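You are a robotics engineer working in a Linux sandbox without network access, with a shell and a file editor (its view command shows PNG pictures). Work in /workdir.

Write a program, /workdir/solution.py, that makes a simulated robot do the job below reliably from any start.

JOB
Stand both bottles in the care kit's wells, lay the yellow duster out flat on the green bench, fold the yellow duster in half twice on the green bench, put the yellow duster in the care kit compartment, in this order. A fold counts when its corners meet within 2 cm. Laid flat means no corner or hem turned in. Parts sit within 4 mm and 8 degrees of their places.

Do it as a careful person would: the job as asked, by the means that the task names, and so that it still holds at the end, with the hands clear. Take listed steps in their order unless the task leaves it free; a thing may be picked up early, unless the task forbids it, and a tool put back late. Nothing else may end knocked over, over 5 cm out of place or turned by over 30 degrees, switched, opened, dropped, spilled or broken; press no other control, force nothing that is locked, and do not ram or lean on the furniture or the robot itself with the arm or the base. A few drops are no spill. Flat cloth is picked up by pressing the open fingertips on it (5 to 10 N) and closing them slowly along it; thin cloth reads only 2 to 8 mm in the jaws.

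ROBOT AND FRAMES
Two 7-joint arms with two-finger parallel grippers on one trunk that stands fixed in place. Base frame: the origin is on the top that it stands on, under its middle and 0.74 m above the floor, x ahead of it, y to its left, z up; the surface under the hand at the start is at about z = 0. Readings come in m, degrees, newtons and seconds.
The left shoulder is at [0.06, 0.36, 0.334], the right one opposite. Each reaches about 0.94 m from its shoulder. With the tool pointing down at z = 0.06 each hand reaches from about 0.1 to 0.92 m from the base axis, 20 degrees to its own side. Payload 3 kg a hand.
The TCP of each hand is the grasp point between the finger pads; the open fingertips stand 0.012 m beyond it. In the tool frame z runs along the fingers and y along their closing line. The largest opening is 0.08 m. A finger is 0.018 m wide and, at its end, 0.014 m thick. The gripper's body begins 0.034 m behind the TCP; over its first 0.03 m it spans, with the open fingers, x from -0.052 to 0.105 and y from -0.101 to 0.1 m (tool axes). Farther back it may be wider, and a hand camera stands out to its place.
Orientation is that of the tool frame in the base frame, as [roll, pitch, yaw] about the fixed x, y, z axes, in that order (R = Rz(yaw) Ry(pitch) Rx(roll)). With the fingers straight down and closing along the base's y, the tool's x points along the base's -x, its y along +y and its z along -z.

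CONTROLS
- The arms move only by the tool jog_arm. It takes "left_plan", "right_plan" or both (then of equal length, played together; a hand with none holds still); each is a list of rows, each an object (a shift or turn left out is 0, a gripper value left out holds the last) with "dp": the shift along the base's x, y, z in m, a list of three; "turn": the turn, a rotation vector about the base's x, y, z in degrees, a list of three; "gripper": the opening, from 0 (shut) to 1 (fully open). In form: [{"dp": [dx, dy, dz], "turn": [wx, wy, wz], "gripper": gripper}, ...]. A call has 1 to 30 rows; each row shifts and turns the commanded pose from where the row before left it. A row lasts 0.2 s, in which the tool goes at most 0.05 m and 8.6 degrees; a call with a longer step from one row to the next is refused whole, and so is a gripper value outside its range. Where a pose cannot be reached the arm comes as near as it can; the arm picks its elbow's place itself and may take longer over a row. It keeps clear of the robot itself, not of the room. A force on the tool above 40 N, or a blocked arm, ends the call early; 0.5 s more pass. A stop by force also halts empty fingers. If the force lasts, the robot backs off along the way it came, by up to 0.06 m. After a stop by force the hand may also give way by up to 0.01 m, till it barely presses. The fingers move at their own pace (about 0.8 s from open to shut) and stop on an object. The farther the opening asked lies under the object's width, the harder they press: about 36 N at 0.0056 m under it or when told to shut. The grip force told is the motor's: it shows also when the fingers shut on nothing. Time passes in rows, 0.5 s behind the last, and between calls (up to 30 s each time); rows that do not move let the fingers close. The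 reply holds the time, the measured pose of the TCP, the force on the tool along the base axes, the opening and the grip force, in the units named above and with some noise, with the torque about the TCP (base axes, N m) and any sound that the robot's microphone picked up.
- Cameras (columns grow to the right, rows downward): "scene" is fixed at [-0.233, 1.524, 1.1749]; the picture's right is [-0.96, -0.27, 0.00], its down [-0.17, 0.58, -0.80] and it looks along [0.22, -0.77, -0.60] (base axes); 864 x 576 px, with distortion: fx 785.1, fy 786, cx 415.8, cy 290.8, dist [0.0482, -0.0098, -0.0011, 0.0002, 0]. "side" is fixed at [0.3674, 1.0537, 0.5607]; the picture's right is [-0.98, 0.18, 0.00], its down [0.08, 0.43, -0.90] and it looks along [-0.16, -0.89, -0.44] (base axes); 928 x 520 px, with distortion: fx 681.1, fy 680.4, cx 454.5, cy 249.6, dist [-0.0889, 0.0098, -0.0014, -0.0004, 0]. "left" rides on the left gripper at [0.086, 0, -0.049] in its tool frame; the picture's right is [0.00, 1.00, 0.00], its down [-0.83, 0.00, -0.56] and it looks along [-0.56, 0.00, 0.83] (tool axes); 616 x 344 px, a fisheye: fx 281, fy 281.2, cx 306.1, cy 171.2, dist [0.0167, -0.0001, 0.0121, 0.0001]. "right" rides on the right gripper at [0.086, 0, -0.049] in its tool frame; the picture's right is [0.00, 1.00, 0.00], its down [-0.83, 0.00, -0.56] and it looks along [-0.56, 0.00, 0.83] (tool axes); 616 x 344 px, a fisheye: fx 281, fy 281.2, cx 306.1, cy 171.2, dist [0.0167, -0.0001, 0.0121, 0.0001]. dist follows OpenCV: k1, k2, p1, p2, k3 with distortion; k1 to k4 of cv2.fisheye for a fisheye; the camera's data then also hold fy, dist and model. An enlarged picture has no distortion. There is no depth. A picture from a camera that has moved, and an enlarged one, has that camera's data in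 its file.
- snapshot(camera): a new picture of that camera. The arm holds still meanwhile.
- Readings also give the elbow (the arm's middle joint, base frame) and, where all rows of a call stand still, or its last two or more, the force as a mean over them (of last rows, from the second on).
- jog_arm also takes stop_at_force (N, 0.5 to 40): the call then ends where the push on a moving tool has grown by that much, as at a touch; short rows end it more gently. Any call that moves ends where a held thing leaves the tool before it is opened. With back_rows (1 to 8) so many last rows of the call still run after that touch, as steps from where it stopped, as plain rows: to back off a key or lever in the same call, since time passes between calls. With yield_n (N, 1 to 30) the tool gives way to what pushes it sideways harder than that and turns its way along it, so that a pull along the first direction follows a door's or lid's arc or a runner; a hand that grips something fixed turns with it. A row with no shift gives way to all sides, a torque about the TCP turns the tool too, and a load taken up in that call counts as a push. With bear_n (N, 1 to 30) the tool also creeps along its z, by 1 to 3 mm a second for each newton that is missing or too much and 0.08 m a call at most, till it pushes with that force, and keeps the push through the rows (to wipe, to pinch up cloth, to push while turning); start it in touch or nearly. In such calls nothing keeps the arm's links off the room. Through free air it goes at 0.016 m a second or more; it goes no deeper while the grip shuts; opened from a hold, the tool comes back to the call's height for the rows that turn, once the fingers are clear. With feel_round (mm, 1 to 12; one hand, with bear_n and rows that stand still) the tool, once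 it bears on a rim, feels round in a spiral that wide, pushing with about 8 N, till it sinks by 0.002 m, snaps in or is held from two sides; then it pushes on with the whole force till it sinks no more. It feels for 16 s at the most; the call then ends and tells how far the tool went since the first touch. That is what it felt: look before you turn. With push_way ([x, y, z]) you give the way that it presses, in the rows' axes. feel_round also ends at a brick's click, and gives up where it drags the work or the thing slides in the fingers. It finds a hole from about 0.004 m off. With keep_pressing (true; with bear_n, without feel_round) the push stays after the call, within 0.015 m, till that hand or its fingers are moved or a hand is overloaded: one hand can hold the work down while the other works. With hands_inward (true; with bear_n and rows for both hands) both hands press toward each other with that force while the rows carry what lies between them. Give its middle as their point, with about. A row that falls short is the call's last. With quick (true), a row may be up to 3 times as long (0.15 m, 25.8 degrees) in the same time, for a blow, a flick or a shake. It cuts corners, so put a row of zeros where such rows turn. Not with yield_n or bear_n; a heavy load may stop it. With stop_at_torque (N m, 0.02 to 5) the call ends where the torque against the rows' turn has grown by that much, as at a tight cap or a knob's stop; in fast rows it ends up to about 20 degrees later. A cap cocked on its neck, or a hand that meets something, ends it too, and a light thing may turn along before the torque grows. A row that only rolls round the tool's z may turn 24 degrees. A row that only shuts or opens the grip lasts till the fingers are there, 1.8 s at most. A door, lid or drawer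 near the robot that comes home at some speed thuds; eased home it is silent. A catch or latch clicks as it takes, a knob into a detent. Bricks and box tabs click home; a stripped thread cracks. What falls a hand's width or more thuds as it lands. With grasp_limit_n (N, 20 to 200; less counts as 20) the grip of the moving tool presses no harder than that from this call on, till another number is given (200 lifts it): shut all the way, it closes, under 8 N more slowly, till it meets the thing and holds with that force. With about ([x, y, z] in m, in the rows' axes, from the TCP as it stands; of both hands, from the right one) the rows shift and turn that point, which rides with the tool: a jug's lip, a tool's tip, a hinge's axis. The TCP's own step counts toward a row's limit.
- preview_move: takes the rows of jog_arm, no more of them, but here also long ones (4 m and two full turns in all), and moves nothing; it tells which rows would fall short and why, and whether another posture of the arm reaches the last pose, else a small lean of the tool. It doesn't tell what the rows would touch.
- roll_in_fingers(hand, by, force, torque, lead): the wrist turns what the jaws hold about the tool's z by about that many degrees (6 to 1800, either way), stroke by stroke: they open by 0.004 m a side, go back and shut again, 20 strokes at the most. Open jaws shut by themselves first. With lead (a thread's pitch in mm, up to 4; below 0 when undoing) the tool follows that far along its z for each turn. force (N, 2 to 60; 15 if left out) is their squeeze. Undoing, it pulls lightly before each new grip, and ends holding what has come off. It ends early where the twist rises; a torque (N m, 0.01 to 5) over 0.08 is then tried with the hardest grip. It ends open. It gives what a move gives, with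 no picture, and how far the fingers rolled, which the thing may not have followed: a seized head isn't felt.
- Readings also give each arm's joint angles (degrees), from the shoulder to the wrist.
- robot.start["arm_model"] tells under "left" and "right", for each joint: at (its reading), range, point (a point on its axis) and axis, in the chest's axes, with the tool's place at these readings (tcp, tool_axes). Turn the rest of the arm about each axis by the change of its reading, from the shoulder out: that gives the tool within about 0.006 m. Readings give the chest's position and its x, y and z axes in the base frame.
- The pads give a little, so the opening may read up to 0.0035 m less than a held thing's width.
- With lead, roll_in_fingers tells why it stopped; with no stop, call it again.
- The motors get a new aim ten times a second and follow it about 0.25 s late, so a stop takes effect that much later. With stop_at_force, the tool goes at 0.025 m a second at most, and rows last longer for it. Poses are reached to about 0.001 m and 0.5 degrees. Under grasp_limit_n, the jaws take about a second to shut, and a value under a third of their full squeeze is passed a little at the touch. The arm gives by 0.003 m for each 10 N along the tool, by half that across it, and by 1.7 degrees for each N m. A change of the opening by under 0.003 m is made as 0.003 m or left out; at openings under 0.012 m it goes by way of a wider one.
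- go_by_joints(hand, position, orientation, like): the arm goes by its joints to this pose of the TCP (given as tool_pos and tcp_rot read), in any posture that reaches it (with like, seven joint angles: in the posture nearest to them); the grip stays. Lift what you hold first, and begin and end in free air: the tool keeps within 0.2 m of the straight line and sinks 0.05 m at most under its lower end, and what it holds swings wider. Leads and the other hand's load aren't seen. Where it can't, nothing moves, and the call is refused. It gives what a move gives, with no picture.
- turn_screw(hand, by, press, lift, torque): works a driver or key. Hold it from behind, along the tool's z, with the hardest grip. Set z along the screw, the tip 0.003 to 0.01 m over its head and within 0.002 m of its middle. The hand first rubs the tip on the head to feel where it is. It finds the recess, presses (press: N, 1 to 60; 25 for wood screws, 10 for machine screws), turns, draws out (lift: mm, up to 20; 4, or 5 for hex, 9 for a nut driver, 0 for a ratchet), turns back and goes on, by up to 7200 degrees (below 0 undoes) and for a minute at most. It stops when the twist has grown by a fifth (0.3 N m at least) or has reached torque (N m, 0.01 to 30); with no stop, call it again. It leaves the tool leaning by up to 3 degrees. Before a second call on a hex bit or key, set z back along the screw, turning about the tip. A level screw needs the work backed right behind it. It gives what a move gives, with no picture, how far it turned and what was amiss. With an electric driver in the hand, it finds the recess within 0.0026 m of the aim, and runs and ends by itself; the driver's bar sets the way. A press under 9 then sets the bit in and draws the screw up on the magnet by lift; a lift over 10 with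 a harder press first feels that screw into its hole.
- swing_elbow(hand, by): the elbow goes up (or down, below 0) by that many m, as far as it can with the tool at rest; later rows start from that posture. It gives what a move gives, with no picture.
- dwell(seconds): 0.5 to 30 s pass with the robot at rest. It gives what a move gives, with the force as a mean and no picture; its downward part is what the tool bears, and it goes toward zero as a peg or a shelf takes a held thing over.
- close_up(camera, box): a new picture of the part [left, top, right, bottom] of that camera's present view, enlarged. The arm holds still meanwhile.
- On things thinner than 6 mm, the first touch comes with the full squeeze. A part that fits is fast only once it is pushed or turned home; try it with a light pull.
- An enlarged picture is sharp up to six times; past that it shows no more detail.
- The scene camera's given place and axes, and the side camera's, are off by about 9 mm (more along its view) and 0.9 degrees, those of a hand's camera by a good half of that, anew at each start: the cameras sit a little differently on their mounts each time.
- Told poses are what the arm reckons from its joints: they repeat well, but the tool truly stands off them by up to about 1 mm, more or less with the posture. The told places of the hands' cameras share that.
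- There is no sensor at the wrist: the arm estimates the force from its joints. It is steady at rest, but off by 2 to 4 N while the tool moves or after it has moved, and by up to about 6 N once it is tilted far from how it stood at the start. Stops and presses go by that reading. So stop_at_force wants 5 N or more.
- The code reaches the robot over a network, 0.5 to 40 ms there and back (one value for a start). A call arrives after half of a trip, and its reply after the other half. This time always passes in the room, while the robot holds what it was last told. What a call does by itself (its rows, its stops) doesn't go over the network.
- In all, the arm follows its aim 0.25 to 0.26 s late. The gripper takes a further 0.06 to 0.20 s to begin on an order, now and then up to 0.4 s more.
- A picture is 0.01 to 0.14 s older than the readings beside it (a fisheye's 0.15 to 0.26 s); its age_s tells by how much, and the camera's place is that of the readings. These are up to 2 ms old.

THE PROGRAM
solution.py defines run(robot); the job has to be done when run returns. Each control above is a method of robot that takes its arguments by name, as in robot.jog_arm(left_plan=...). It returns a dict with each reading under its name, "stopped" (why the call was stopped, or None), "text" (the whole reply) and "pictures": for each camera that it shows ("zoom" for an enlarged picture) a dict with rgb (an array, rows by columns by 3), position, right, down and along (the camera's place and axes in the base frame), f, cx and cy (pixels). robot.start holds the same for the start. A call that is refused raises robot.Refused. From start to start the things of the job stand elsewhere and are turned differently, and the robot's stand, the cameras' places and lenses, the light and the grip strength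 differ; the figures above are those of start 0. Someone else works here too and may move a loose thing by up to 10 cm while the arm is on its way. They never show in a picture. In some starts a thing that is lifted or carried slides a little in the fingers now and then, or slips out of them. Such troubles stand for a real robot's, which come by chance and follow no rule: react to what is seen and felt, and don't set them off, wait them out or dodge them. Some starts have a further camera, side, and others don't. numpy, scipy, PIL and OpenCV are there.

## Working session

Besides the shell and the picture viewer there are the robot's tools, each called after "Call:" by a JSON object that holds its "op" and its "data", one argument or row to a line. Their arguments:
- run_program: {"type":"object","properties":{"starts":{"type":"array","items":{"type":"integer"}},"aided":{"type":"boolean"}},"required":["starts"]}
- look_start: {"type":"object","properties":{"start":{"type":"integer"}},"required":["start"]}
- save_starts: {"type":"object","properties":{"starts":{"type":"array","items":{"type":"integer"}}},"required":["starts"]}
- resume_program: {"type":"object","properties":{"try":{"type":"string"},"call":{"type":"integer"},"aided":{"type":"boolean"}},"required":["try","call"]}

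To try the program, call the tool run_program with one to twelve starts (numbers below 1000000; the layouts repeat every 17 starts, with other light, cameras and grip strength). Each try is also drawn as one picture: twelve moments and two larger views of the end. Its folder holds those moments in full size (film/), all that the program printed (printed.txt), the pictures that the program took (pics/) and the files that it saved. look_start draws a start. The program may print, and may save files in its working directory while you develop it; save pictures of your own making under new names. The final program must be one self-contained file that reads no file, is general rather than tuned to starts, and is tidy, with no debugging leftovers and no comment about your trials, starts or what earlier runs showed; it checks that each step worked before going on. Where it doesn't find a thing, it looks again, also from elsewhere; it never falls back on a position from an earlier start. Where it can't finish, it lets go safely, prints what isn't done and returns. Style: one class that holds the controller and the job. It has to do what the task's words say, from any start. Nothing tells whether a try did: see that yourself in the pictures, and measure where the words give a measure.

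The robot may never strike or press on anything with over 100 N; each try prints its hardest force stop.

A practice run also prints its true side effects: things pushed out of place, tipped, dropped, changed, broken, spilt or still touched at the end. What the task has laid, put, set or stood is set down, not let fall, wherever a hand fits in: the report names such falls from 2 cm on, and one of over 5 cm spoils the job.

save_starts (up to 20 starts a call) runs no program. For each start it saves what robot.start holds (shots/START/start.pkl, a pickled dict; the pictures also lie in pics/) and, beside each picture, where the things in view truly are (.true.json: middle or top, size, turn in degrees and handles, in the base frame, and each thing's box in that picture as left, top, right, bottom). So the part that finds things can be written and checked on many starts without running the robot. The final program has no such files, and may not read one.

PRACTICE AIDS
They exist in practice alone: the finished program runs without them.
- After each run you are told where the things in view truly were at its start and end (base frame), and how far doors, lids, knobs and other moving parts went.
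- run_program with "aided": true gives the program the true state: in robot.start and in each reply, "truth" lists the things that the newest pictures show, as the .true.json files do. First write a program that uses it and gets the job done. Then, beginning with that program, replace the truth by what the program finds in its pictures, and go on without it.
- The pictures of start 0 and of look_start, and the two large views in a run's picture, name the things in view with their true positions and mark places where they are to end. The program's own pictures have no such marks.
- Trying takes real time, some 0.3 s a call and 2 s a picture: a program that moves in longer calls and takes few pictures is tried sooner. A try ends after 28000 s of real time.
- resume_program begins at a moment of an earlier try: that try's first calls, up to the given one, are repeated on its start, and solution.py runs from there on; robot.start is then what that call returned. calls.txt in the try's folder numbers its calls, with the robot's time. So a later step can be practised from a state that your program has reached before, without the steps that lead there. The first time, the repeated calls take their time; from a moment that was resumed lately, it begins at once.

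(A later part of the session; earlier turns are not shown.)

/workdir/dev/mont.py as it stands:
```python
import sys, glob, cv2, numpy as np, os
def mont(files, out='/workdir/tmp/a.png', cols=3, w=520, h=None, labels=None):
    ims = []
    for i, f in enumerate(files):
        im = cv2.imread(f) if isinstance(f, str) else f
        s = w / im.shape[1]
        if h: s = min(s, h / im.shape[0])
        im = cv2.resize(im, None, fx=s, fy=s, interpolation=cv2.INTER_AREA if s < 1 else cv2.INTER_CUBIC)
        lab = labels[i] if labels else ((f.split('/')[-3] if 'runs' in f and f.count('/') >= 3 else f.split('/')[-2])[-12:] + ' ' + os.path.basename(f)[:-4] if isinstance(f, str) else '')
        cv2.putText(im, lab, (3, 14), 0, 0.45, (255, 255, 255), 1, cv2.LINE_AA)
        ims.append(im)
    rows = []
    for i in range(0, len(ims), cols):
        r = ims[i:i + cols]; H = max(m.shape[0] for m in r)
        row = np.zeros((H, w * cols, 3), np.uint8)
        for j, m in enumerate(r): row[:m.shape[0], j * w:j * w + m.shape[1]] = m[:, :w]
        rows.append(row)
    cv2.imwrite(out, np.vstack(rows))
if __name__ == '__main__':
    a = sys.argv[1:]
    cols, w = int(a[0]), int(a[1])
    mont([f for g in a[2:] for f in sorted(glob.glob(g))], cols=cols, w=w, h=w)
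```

```bash
cd /workdir && grep -nE "MOVED|RES kit|trouble|note 1[6-9]|note 2|!!" runs/073_start104/log.txt | cut -c1-200 | tail -30; for s in 100 101 102 104 105 106 107 108 109 110; do echo "== $s"; awk '/note [0-9]+ fold2/{f=1} f&&/RES pinch|^touch/{print} /RESULT F2/{if(f)print; f=0}' runs/073_start$s/log.txt | cut -c1-200; done
```

```text
392:  !! stopped in row 7 (left hand): the force on the tool changed by as much as was asked; the commanded pose now lies on the row's line, as far along as the tool got [] q=[-3.4, 35.7, 28.2, 133.6,
394:  !! stopped in row 7 (right hand): the force on the tool changed by as much as was asked; the commanded pose now lies on the row's line, as far along as the tool got [] q=[-3.4, 35.6, 28.3, 133.6
419:  !! stopped in row 6 (right hand): the force on the tool changed by as much as was asked; the commanded pose now lies on the row's line, as far along as the tool got [] q=[-1.3, -10.6, 0.1, 133.7
430:  !! stopped in row 6 (right hand): the force on the tool changed by as much as was asked; the commanded pose now lies on the row's line, as far along as the tool got [] q=[-1.3, -10.6, 0.1, 133.7
451:  !! stopped in row 6 (right hand): the force on the tool changed by as much as was asked; the commanded pose now lies on the row's line, as far along as the tool got [] q=[-0.2, -10.6, -1.0, 133.
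475:RES note 16 slide 7 0.283 0.26 call 266 rt 1445
478:  !! stopped in row 8 (right hand): the force on the tool changed by as much as was asked; the commanded pose now lies on the row's line, as far along as the tool got [] q=[-0.8, -10.7, -0.4, 133.
492:RES note 17 F2 0 0.285 0.27 call 276 rt 1492
494:RES note 18 drag 1.2 0.285 0.27 call 276 rt 1492
513:RES note 19 F2 0 0.295 0.27 call 287 rt 1594
534:RES note 20 hang 13.7 0.294 0.27 call 297 rt 1629
537:  !! stopped in row 9 (right hand): the force on the tool changed by as much as was asked; the commanded pose now lies on the row's line, as far along as the tool got [] q=[-0.8, -10.7, -0.3, 133.
541:RES MOVED wooden care kit [0.325, -0.39, 0.015] [0.312, -0.407, 0.015] 0
542:RES MOVED white polish bottle [0.241, -0.316, 0.062] [0.222, -0.342, 0.062] 0
543:RES MOVED yellow oil bottle [0.329, -0.279, 0.054] [0.306, -0.296, 0.054] 0
546:RES MOVED wooden care kit [0.312, -0.407, 0.015] [0.278, 0.262, 0.067] 23
547:RES MOVED white polish bottle [0.222, -0.342, 0.062] [0.183, 0.338, 0.071] 24
548:RES MOVED yellow oil bottle [0.306, -0.296, 0.054] [0.268, 0.383, 0.065] 29
550:RES MOVED wooden care kit [0.278, 0.262, 0.067] [0.267, 0.353, 0.015] 0
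551:RES MOVED white polish bottle [0.183, 0.338, 0.071] [0.177, 0.417, 0.062] 1
552:RES MOVED yellow oil bottle [0.268, 0.383, 0.065] [0.262, 0.464, 0.054] 1
583:RES trouble the duster is not to be seen
595:RES trouble the care kit is not to be seen
605:RES trouble the care kit is not to be seen
615:RES trouble the care kit is not to be seen
625:RES trouble the care kit is not to be seen
635:RES trouble the care kit is not to be seen
645:RES trouble the care kit is not to be seen
655:RES trouble the care kit is not to be seen
665:RES trouble the care kit is not to be seen
== 100
touch {'left': np.float64(0.0022), 'right': np.float64(0.0021)}
RES pinch 0 {'left': (0.0043, 4.1, array([  0.521,   0.187, -89.825, -17.995,   0.06 ])), 'right': (0.0034, 37.8, array([  0.522,   0.07 ,  88.825, -17.995,   0.06 ]))}
RES RESULT F2  d01 d23 d12 d30 d02 d13 [70. 73.  7.  8. 76. 69.] [0.161 0.168] 0.96
== 101
touch {'left': np.float64(0.0019), 'right': np.float64(0.0023)}
RES pinch 0 {'left': (0.0032, 35.7, array([  0.521,   0.071, -91.119, -17.995,   0.06 ])), 'right': (0.0034, 31.5, array([  0.516,  -0.043,  87.842, -17.995,   0.06 ]))}
RES RESULT F2  d01 d23 d12 d30 d02 d13 [12. 14. 98. 93. 94. 96.] [0.159 0.161] 0.96
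== 102
touch {'left': np.float64(0.0026), 'right': np.float64(0.0027)}
RES pinch 0 {'left': (0.0053, 14.5, array([  0.52 ,   0.089, -88.565, -17.995,   0.06 ])), 'right': (0.0038, 3.1, array([  0.531,  -0.022,  91.427, -17.995,   0.06 ]))}
RES RESULT F2  d01 d23 d12 d30 d02 d13 [ 57. 159.  11. 125.  47. 166.] [0.158 0.164] 0.95
== 104
touch {'left': np.float64(0.003), 'right': np.float64(0.0019)}
RES pinch 0 {'left': (0.0067, 23.8, array([  0.515,   0.104, -89.713, -17.995,   0.06 ])), 'right': (0.0043, 31.6, array([  0.514,  -0.013,  89.707, -17.995,   0.06 ]))}
RES RESULT F2  d01 d23 d12 d30 d02 d13 [ 6. 13. 71. 64. 72. 62.] [0.142 0.174] 0.9
== 105
touch {'left': np.float64(0.0028), 'right': np.float64(0.0026)}
RES pinch 0 {'left': (0.012, 19.1, array([  0.522,   0.096, -89.417, -17.995,   0.06 ])), 'right': (0.0038, 19.7, array([  0.523,  -0.021,  89.756, -17.995,   0.06 ]))}
RES RESULT F2  d01 d23 d12 d30 d02 d13 [ 85. 128.   4.  45.  89. 124.] [0.171 0.176] 0.91
== 106
touch {'left': np.float64(0.0022), 'right': np.float64(0.002)}
RES pinch 0 {'left': (0.0042, 6.5, array([  0.525,   0.082, -88.631, -17.995,   0.06 ])), 'right': (0.0042, 36.9, array([  0.533,  -0.03 ,  91.09 , -17.995,   0.06 ]))}
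RES RESULT F2  d01 d23 d12 d30 d02 d13 [65. 50. 23. 15. 62. 50.] [0.163 0.173] 0.91
touch {'left': np.float64(0.0023), 'right': np.float64(0.0027)}
RES pinch 0 {'left': (0.0035, 44.1, array([  0.518,   0.082, -89.068, -17.995,   0.06 ])), 'right': (0.0059, 33.7, array([  0.518,  -0.034,  90.069, -17.995,   0.06 ]))}
RES RESULT F2  d01 d23 d12 d30 d02 d13 [ 7.  9. 91. 93. 94. 90.] [0.159 0.164] 0.96
== 107
touch {'left': np.float64(0.0025), 'right': np.float64(0.0036)}
RES pinch 0 {'left': (0.0036, 27.3, array([  0.517,   0.08 , -89.612, -17.995,   0.06 ])), 'right': (0.0027, 25.5, array([  0.518,  -0.036,  89.391, -17.995,   0.06 ]))}
RES RESULT F2  d01 d23 d12 d30 d02 d13 [ 23.  97.  52. 146.  65. 136.] [0.162 0.172] 0.93
== 108
touch {'left': np.float64(0.0023), 'right': np.float64(0.003)}
RES pinch 0 {'left': (0.0033, 34.1, array([  0.522,   0.078, -89.243, -17.995,   0.06 ])), 'right': (0.0072, 28.7, array([  0.522,  -0.037,  90.252, -17.995,   0.06 ]))}
RES RESULT F2  d01 d23 d12 d30 d02 d13 [85. 90.  5.  4. 90. 85.] [0.165 0.172] 0.93
== 109
touch {'left': np.float64(0.0023), 'right': np.float64(0.0028)}
RES pinch 0 {'left': (0.0038, 41.1, array([  0.526,   0.071, -89.489, -17.995,   0.06 ])), 'right': (0.0065, 33.9, array([  0.526,  -0.045,  89.787, -17.995,   0.06 ]))}
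RES RESULT F2  d01 d23 d12 d30 d02 d13 [57. 71. 10. 16. 61. 67.] [0.144 0.176] 0.9
== 110
touch {'left': np.float64(0.0022), 'right': np.float64(0.0026)}
RES pinch 0 {'left': (0.0042, 30.2, array([  0.514,   0.082, -89.349, -17.995,   0.06 ])), 'right': (0.0109, 27.5, array([  0.515,  -0.035,  89.434, -17.995,   0.06 ]))}
RES RESULT F2  d01 d23 d12 d30 d02 d13 [32.  5. 82. 60. 61. 82.] [0.159 0.161] 0.98
touch {'left': np.float64(0.0022), 'right': np.float64(0.0026)}
RES pinch 0 {'left': (0.0042, 30.1, array([  0.508,   0.092, -87.529, -17.995,   0.06 ])), 'right': (0.0057, 3.5, array([  0.512,  -0.018,  91.468, -17.995,   0.06 ]))}
RES RESULT F2  d01 d23 d12 d30 d02 d13 [25. 10. 84. 79. 85. 81.] [0.165 0.168] 0.91
```

```bash
cd /workdir && python3 dev/mont.py 6 320 runs/073_start100/n1[678].jpg runs/073_start102/n1[567].jpg runs/073_start105/n1[123].jpg runs/073_start106/n0[89].jpg runs/073_start106/n10.jpg runs/073_start107/n1[234].jpg runs/073_start108/n1[123].jpg runs/073_start110/n29.jpg runs/073_start110/n3[01].jpg runs/073_start101/n1[456].jpg
```

```text
(no output)
```

View /workdir/tmp/a.png

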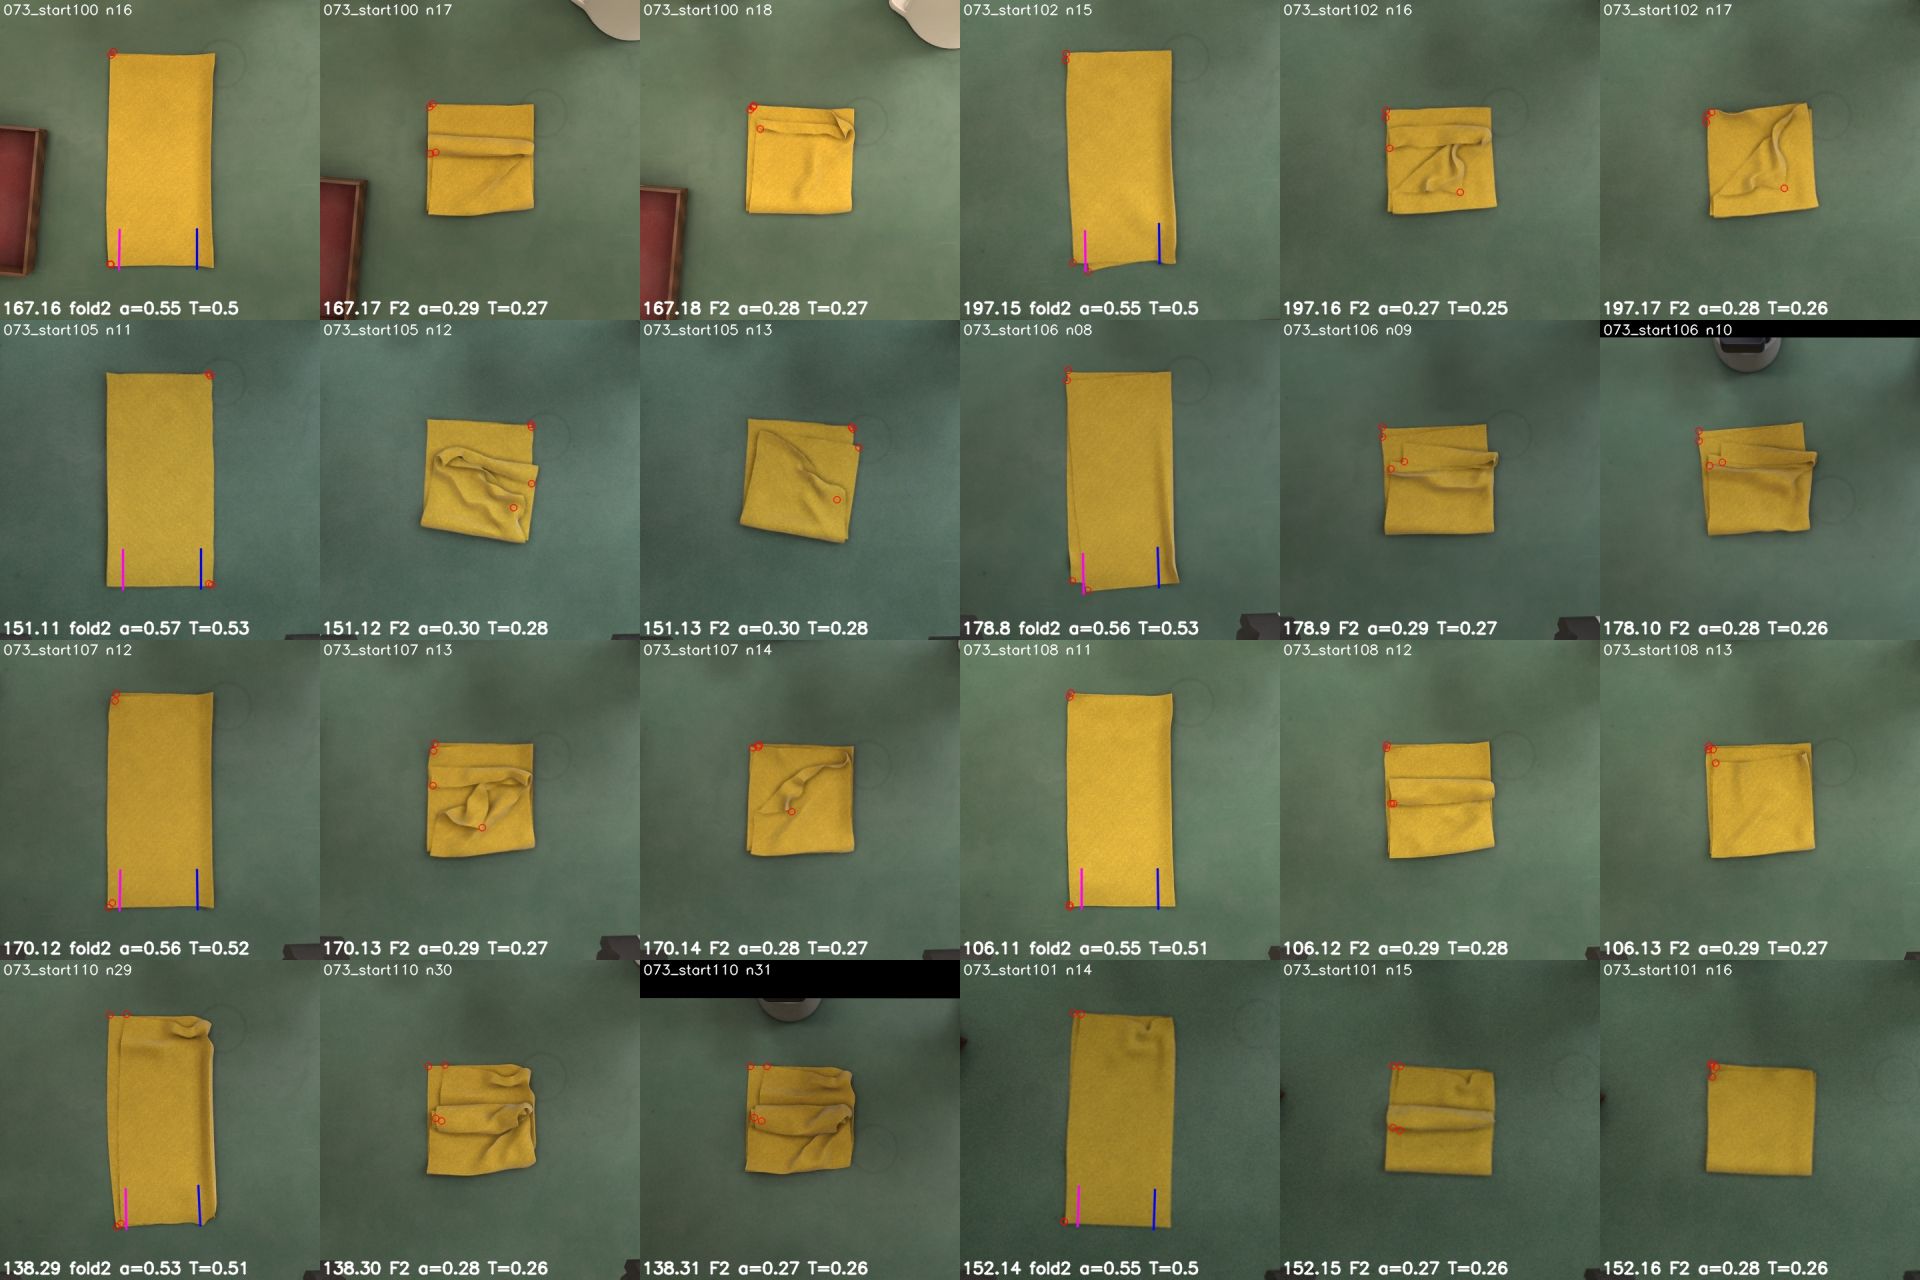

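```bash
cd /workdir && python3 dev/mont.py 6 320 runs/073_start104/n1[5-9].jpg runs/073_start104/n20.jpg runs/073_start106/n2[789].jpg runs/073_start106/n3[123].jpg runs/073_start109/n2[3-8].jpg runs/073_start110/n1[5-9].jpg runs/073_start101/n20.jpg; for s in 104 106 109 110; do awk '/note [0-9]+ drag/{f=1} f{print} /RESULT F2/{f=0}' runs/073_start$s/log.txt | grep -vE "swing|go_by|close_up" | cut -c1-230 | head -14; done
```

```text
RES note 18 drag 1.2 0.285 0.27 call 276 rt 1492
  #278 jog_arm rt=1496 t=547.9 | r1 [0.5164, -0.4457, 0.0586] F=[0.2, 1.3, 0.9] o=0.08 g=0.1
  #279 jog_arm rt=1497 t=548.6 | r1 [0.5168, -0.4456, 0.0249] F=[0.0, 0.6, 0.4] o=0.08 g=0.1
  #280 jog_arm rt=1499 t=550.1 | r5 [0.5163, -0.4454, 0.0137] F=[0.3, 0.0, -0.4] o=0.08 g=0.0
touch {'right': np.float64(0.0007)}
  #281 jog_arm rt=1500 t=550.8 | r1 [0.5162, -0.4454, 0.0137] F=[0.1, 0.3, -0.5] o=0.08 g=0.1
  #282 jog_arm rt=1540 t=564.1 | r9 [0.5171, -0.4419, 0.0138] F=[0.6, 0.2, 1.0] o=0.004 g=11.3
RES pinch 0 {'right': (0.004, 11.3, array([ 0.516, -0.445, -8.516, 10.   ,  0.078]))}
  #283 jog_arm rt=1563 t=568.4 | r19 [0.2601, -0.4171, 0.0337] F=[2.4, 2.7, -0.5] o=0.0037 g=11.5
  #284 jog_arm rt=1585 t=570.5 | r6 [0.2603, -0.4161, 0.0999] F=[0.5, 1.4, -1.2] o=0.0398 g=0.1
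  #286 jog_arm rt=1591 t=573.8 | r1 [0.3757, -0.4169, 0.3778] F=[0.2, 2.6, -1.2] o=0.0798 g=0.1
   truth [[0.457, -0.449, 0.021], [0.45, -0.458, 0.01], [0.434, -0.462, 0.006], [0.428, -0.463, 0.008]] open 0.27 top 0.038 sides [0.016 0.017 0.006 0.035]
   kit score 0.06809147093638397 [  0.324  -0.392 112.96 ] [(array([  0.323,  -0.389, 112.72 ]), np.float32(0.3934348)), (array([  0.323,  -0.389, 112.9  ]), np.float32(0.45434368))]
RES RESULT F2  d01 d23 d12 d30 d02 d13 [16.  6. 17. 35. 30. 23.] [0.167 0.184] 0.87
RES note 30 drag 7.1 0.281 0.27 call 455 rt 2556
  #457 jog_arm rt=2560 t=895.0 | r1 [0.4272, -0.4976, 0.0584] F=[-1.2, 0.7, 0.4] o=0.0801 g=0.0
  #458 jog_arm rt=2561 t=895.9 | r1 [0.4273, -0.4976, 0.0253] F=[-0.6, 0.7, 0.0] o=0.0801 g=0.0
  #459 jog_arm rt=2565 t=897.4 | r5 [0.4273, -0.4975, 0.0135] F=[-0.2, 0.5, 0.6] o=0.0801 g=0.0
touch {'right': np.float64(0.0005)}
  #460 jog_arm rt=2565 t=898.1 | r1 [0.4273, -0.4975, 0.0135] F=[0.1, 0.7, 1.1] o=0.0801 g=0.1
  #461 jog_arm rt=2614 t=911.3 | r9 [0.4278, -0.4938, 0.0137] F=[-0.8, 0.7, -0.2] o=0.0053 g=10.6
  #462 jog_arm rt=2621 t=912.6 | r4 [0.4279, -0.4936, 0.0156] F=[-0.7, 0.6, -0.5] o=0.0053 g=10.7
  #463 jog_arm rt=2626 t=913.9 | r4 [0.4279, -0.4936, 0.0176] F=[-1.0, 0.2, -0.8] o=0.0053 g=10.2
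  #464 jog_arm rt=2632 t=915.2 | r4 [0.4279, -0.4938, 0.0195] F=[-0.6, 0.2, -0.8] o=0.0053 g=10.6
RES pinch 0 {'right': (0.0053, 10.6, array([ 0.427, -0.497, -7.308, 10.   ,  0.078]))}
  #465 jog_arm rt=2655 t=919.4 | r18 [0.2016, -0.4698, 0.0343] F=[-1.1, 0.1, -0.6] o=0.0053 g=10.1
  #466 jog_arm rt=2661 t=921.3 | r5 [0.2004, -0.4692, 0.0999] F=[-0.3, 1.7, -1.5] o=0.0403 g=0.0
  #468 jog_arm rt=2663 t=924.4 | r1 [0.3119, -0.4659, 0.378] F=[-0.5, 0.9, -1.5] o=0.0801 g=0.0
RES note 27 drag 7.8 0.269 0.25 call 460 rt 2707
  #463 jog_arm rt=2713 t=934.5 | r1 [0.3643, -0.1001, 0.058] F=[-2.0, -2.3, 1.1] o=0.0797 g=0.1
  #464 jog_arm rt=2713 t=935.3 | r1 [0.3644, -0.1003, 0.0253] F=[-0.8, -2.4, 0.0] o=0.0797 g=0.1
  #465 jog_arm rt=2717 t=936.8 | r5 [0.3638, -0.1006, 0.014] F=[-0.5, -2.0, 3.5] o=0.0797 g=0.0
touch {'right': np.float64(0.001)}
  #466 jog_arm rt=2718 t=937.5 | r1 [0.3638, -0.1006, 0.014] F=[0.1, -2.0, 0.9] o=0.0797 g=0.1
  #467 jog_arm rt=2750 t=946.3 | r9 [0.3602, -0.0989, 0.0141] F=[0.9, -2.7, 1.4] o=0.0043 g=13.5
RES pinch 0 {'right': (0.0043, 13.5, array([ 0.364, -0.1  , 70.004, 10.   ,  0.078]))}
  #468 jog_arm rt=2777 t=951.0 | r21 [0.2619, -0.3727, 0.0342] F=[0.2, -0.8, 2.4] o=0.0043 g=13.4
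  #469 jog_arm rt=2792 t=953.2 | r6 [0.2619, -0.3733, 0.0998] F=[0.0, -3.0, 1.0] o=0.0402 g=0.1
  #471 jog_arm rt=2796 t=956.3 | r1 [0.3349, -0.3014, 0.3779] F=[-1.1, -1.2, 1.0] o=0.0799 g=0.1
   truth [[0.355, -0.201, 0.007], [0.327, -0.216, 0.007], [0.323, -0.216, 0.006], [0.347, -0.208, 0.016]] open 0.28 top 0.029 sides [0.032 0.004 0.027 0.014]
   kit score 0.06320546727418899 [  0.304  -0.324 -65.6  ] [(array([  0.308,  -0.33 , -65.6  ]), np.float32(0.3637372)), (array([  0.308,  -0.329, -65.64 ]), np.float32(0.42112046))]
RES RESULT F2  d01 d23 d12 d30 d02 d13 [32. 27.  4. 14. 35. 23.] [0.168 0.18 ] 0.93
RES note 17 drag 20.6 0.274 0.25 call 258 rt 1283
  #260 jog_arm rt=1288 t=479.2 | r1 [0.3309, 0.0645, 0.0585] F=[0.6, 0.5, 0.8] o=0.0801 g=0.0
  #261 jog_arm rt=1289 t=479.9 | r1 [0.3306, 0.0644, 0.0258] F=[-2.4, 2.3, -1.6] o=0.0801 g=0.1
  #262 jog_arm rt=1294 t=481.4 | r5 [0.3305, 0.0643, 0.0136] F=[-0.5, 1.2, -0.3] o=0.0798 g=0.0
touch {'right': np.float64(0.0006)}
  #263 jog_arm rt=1296 t=482.1 | r1 [0.3305, 0.0642, 0.0136] F=[-0.3, 0.7, -0.8] o=0.0801 g=0.1
  #264 jog_arm rt=1332 t=492.4 | r9 [0.3273, 0.0669, 0.0143] F=[-0.7, 0.3, 0.4] o=0.0042 g=29.8
RES pinch 0 {'right': (0.0042, 29.8, array([ 0.33 ,  0.064, 44.164, 10.   ,  0.078]))}
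  #265 jog_arm rt=1365 t=498.9 | r30 [0.4136, -0.2893, 0.2289] F=[-2.2, 1.8, -0.8] o=0.0039 g=30.2
  #266 jog_arm rt=1393 t=505.5 | r30 [0.347, -0.4904, 0.1312] F=[-0.2, 1.3, 1.8] o=0.0039 g=29.5
  #267 jog_arm rt=1408 t=508.4 | r12 [0.1965, -0.403, 0.0342] F=[0.8, -2.2, 1.9] o=0.0039 g=29.8
  #268 jog_arm rt=1418 t=510.5 | r6 [0.1962, -0.4028, 0.0993] F=[0.7, -1.0, 0.5] o=0.0398 g=0.0
  #270 jog_arm rt=1422 t=513.8 | r1 [0.3151, -0.4397, 0.3781] F=[2.2, 0.1, 0.8] o=0.0798 g=0.1
   truth [[0.276, -0.42, 0.006], [0.248, -0.436, 0.006], [0.303, -0.423, 0.018], [0.287, -0.442, 0.006]] open 0.15 top 0.081 sides [0.032 0.058 0.028 0.025]
```

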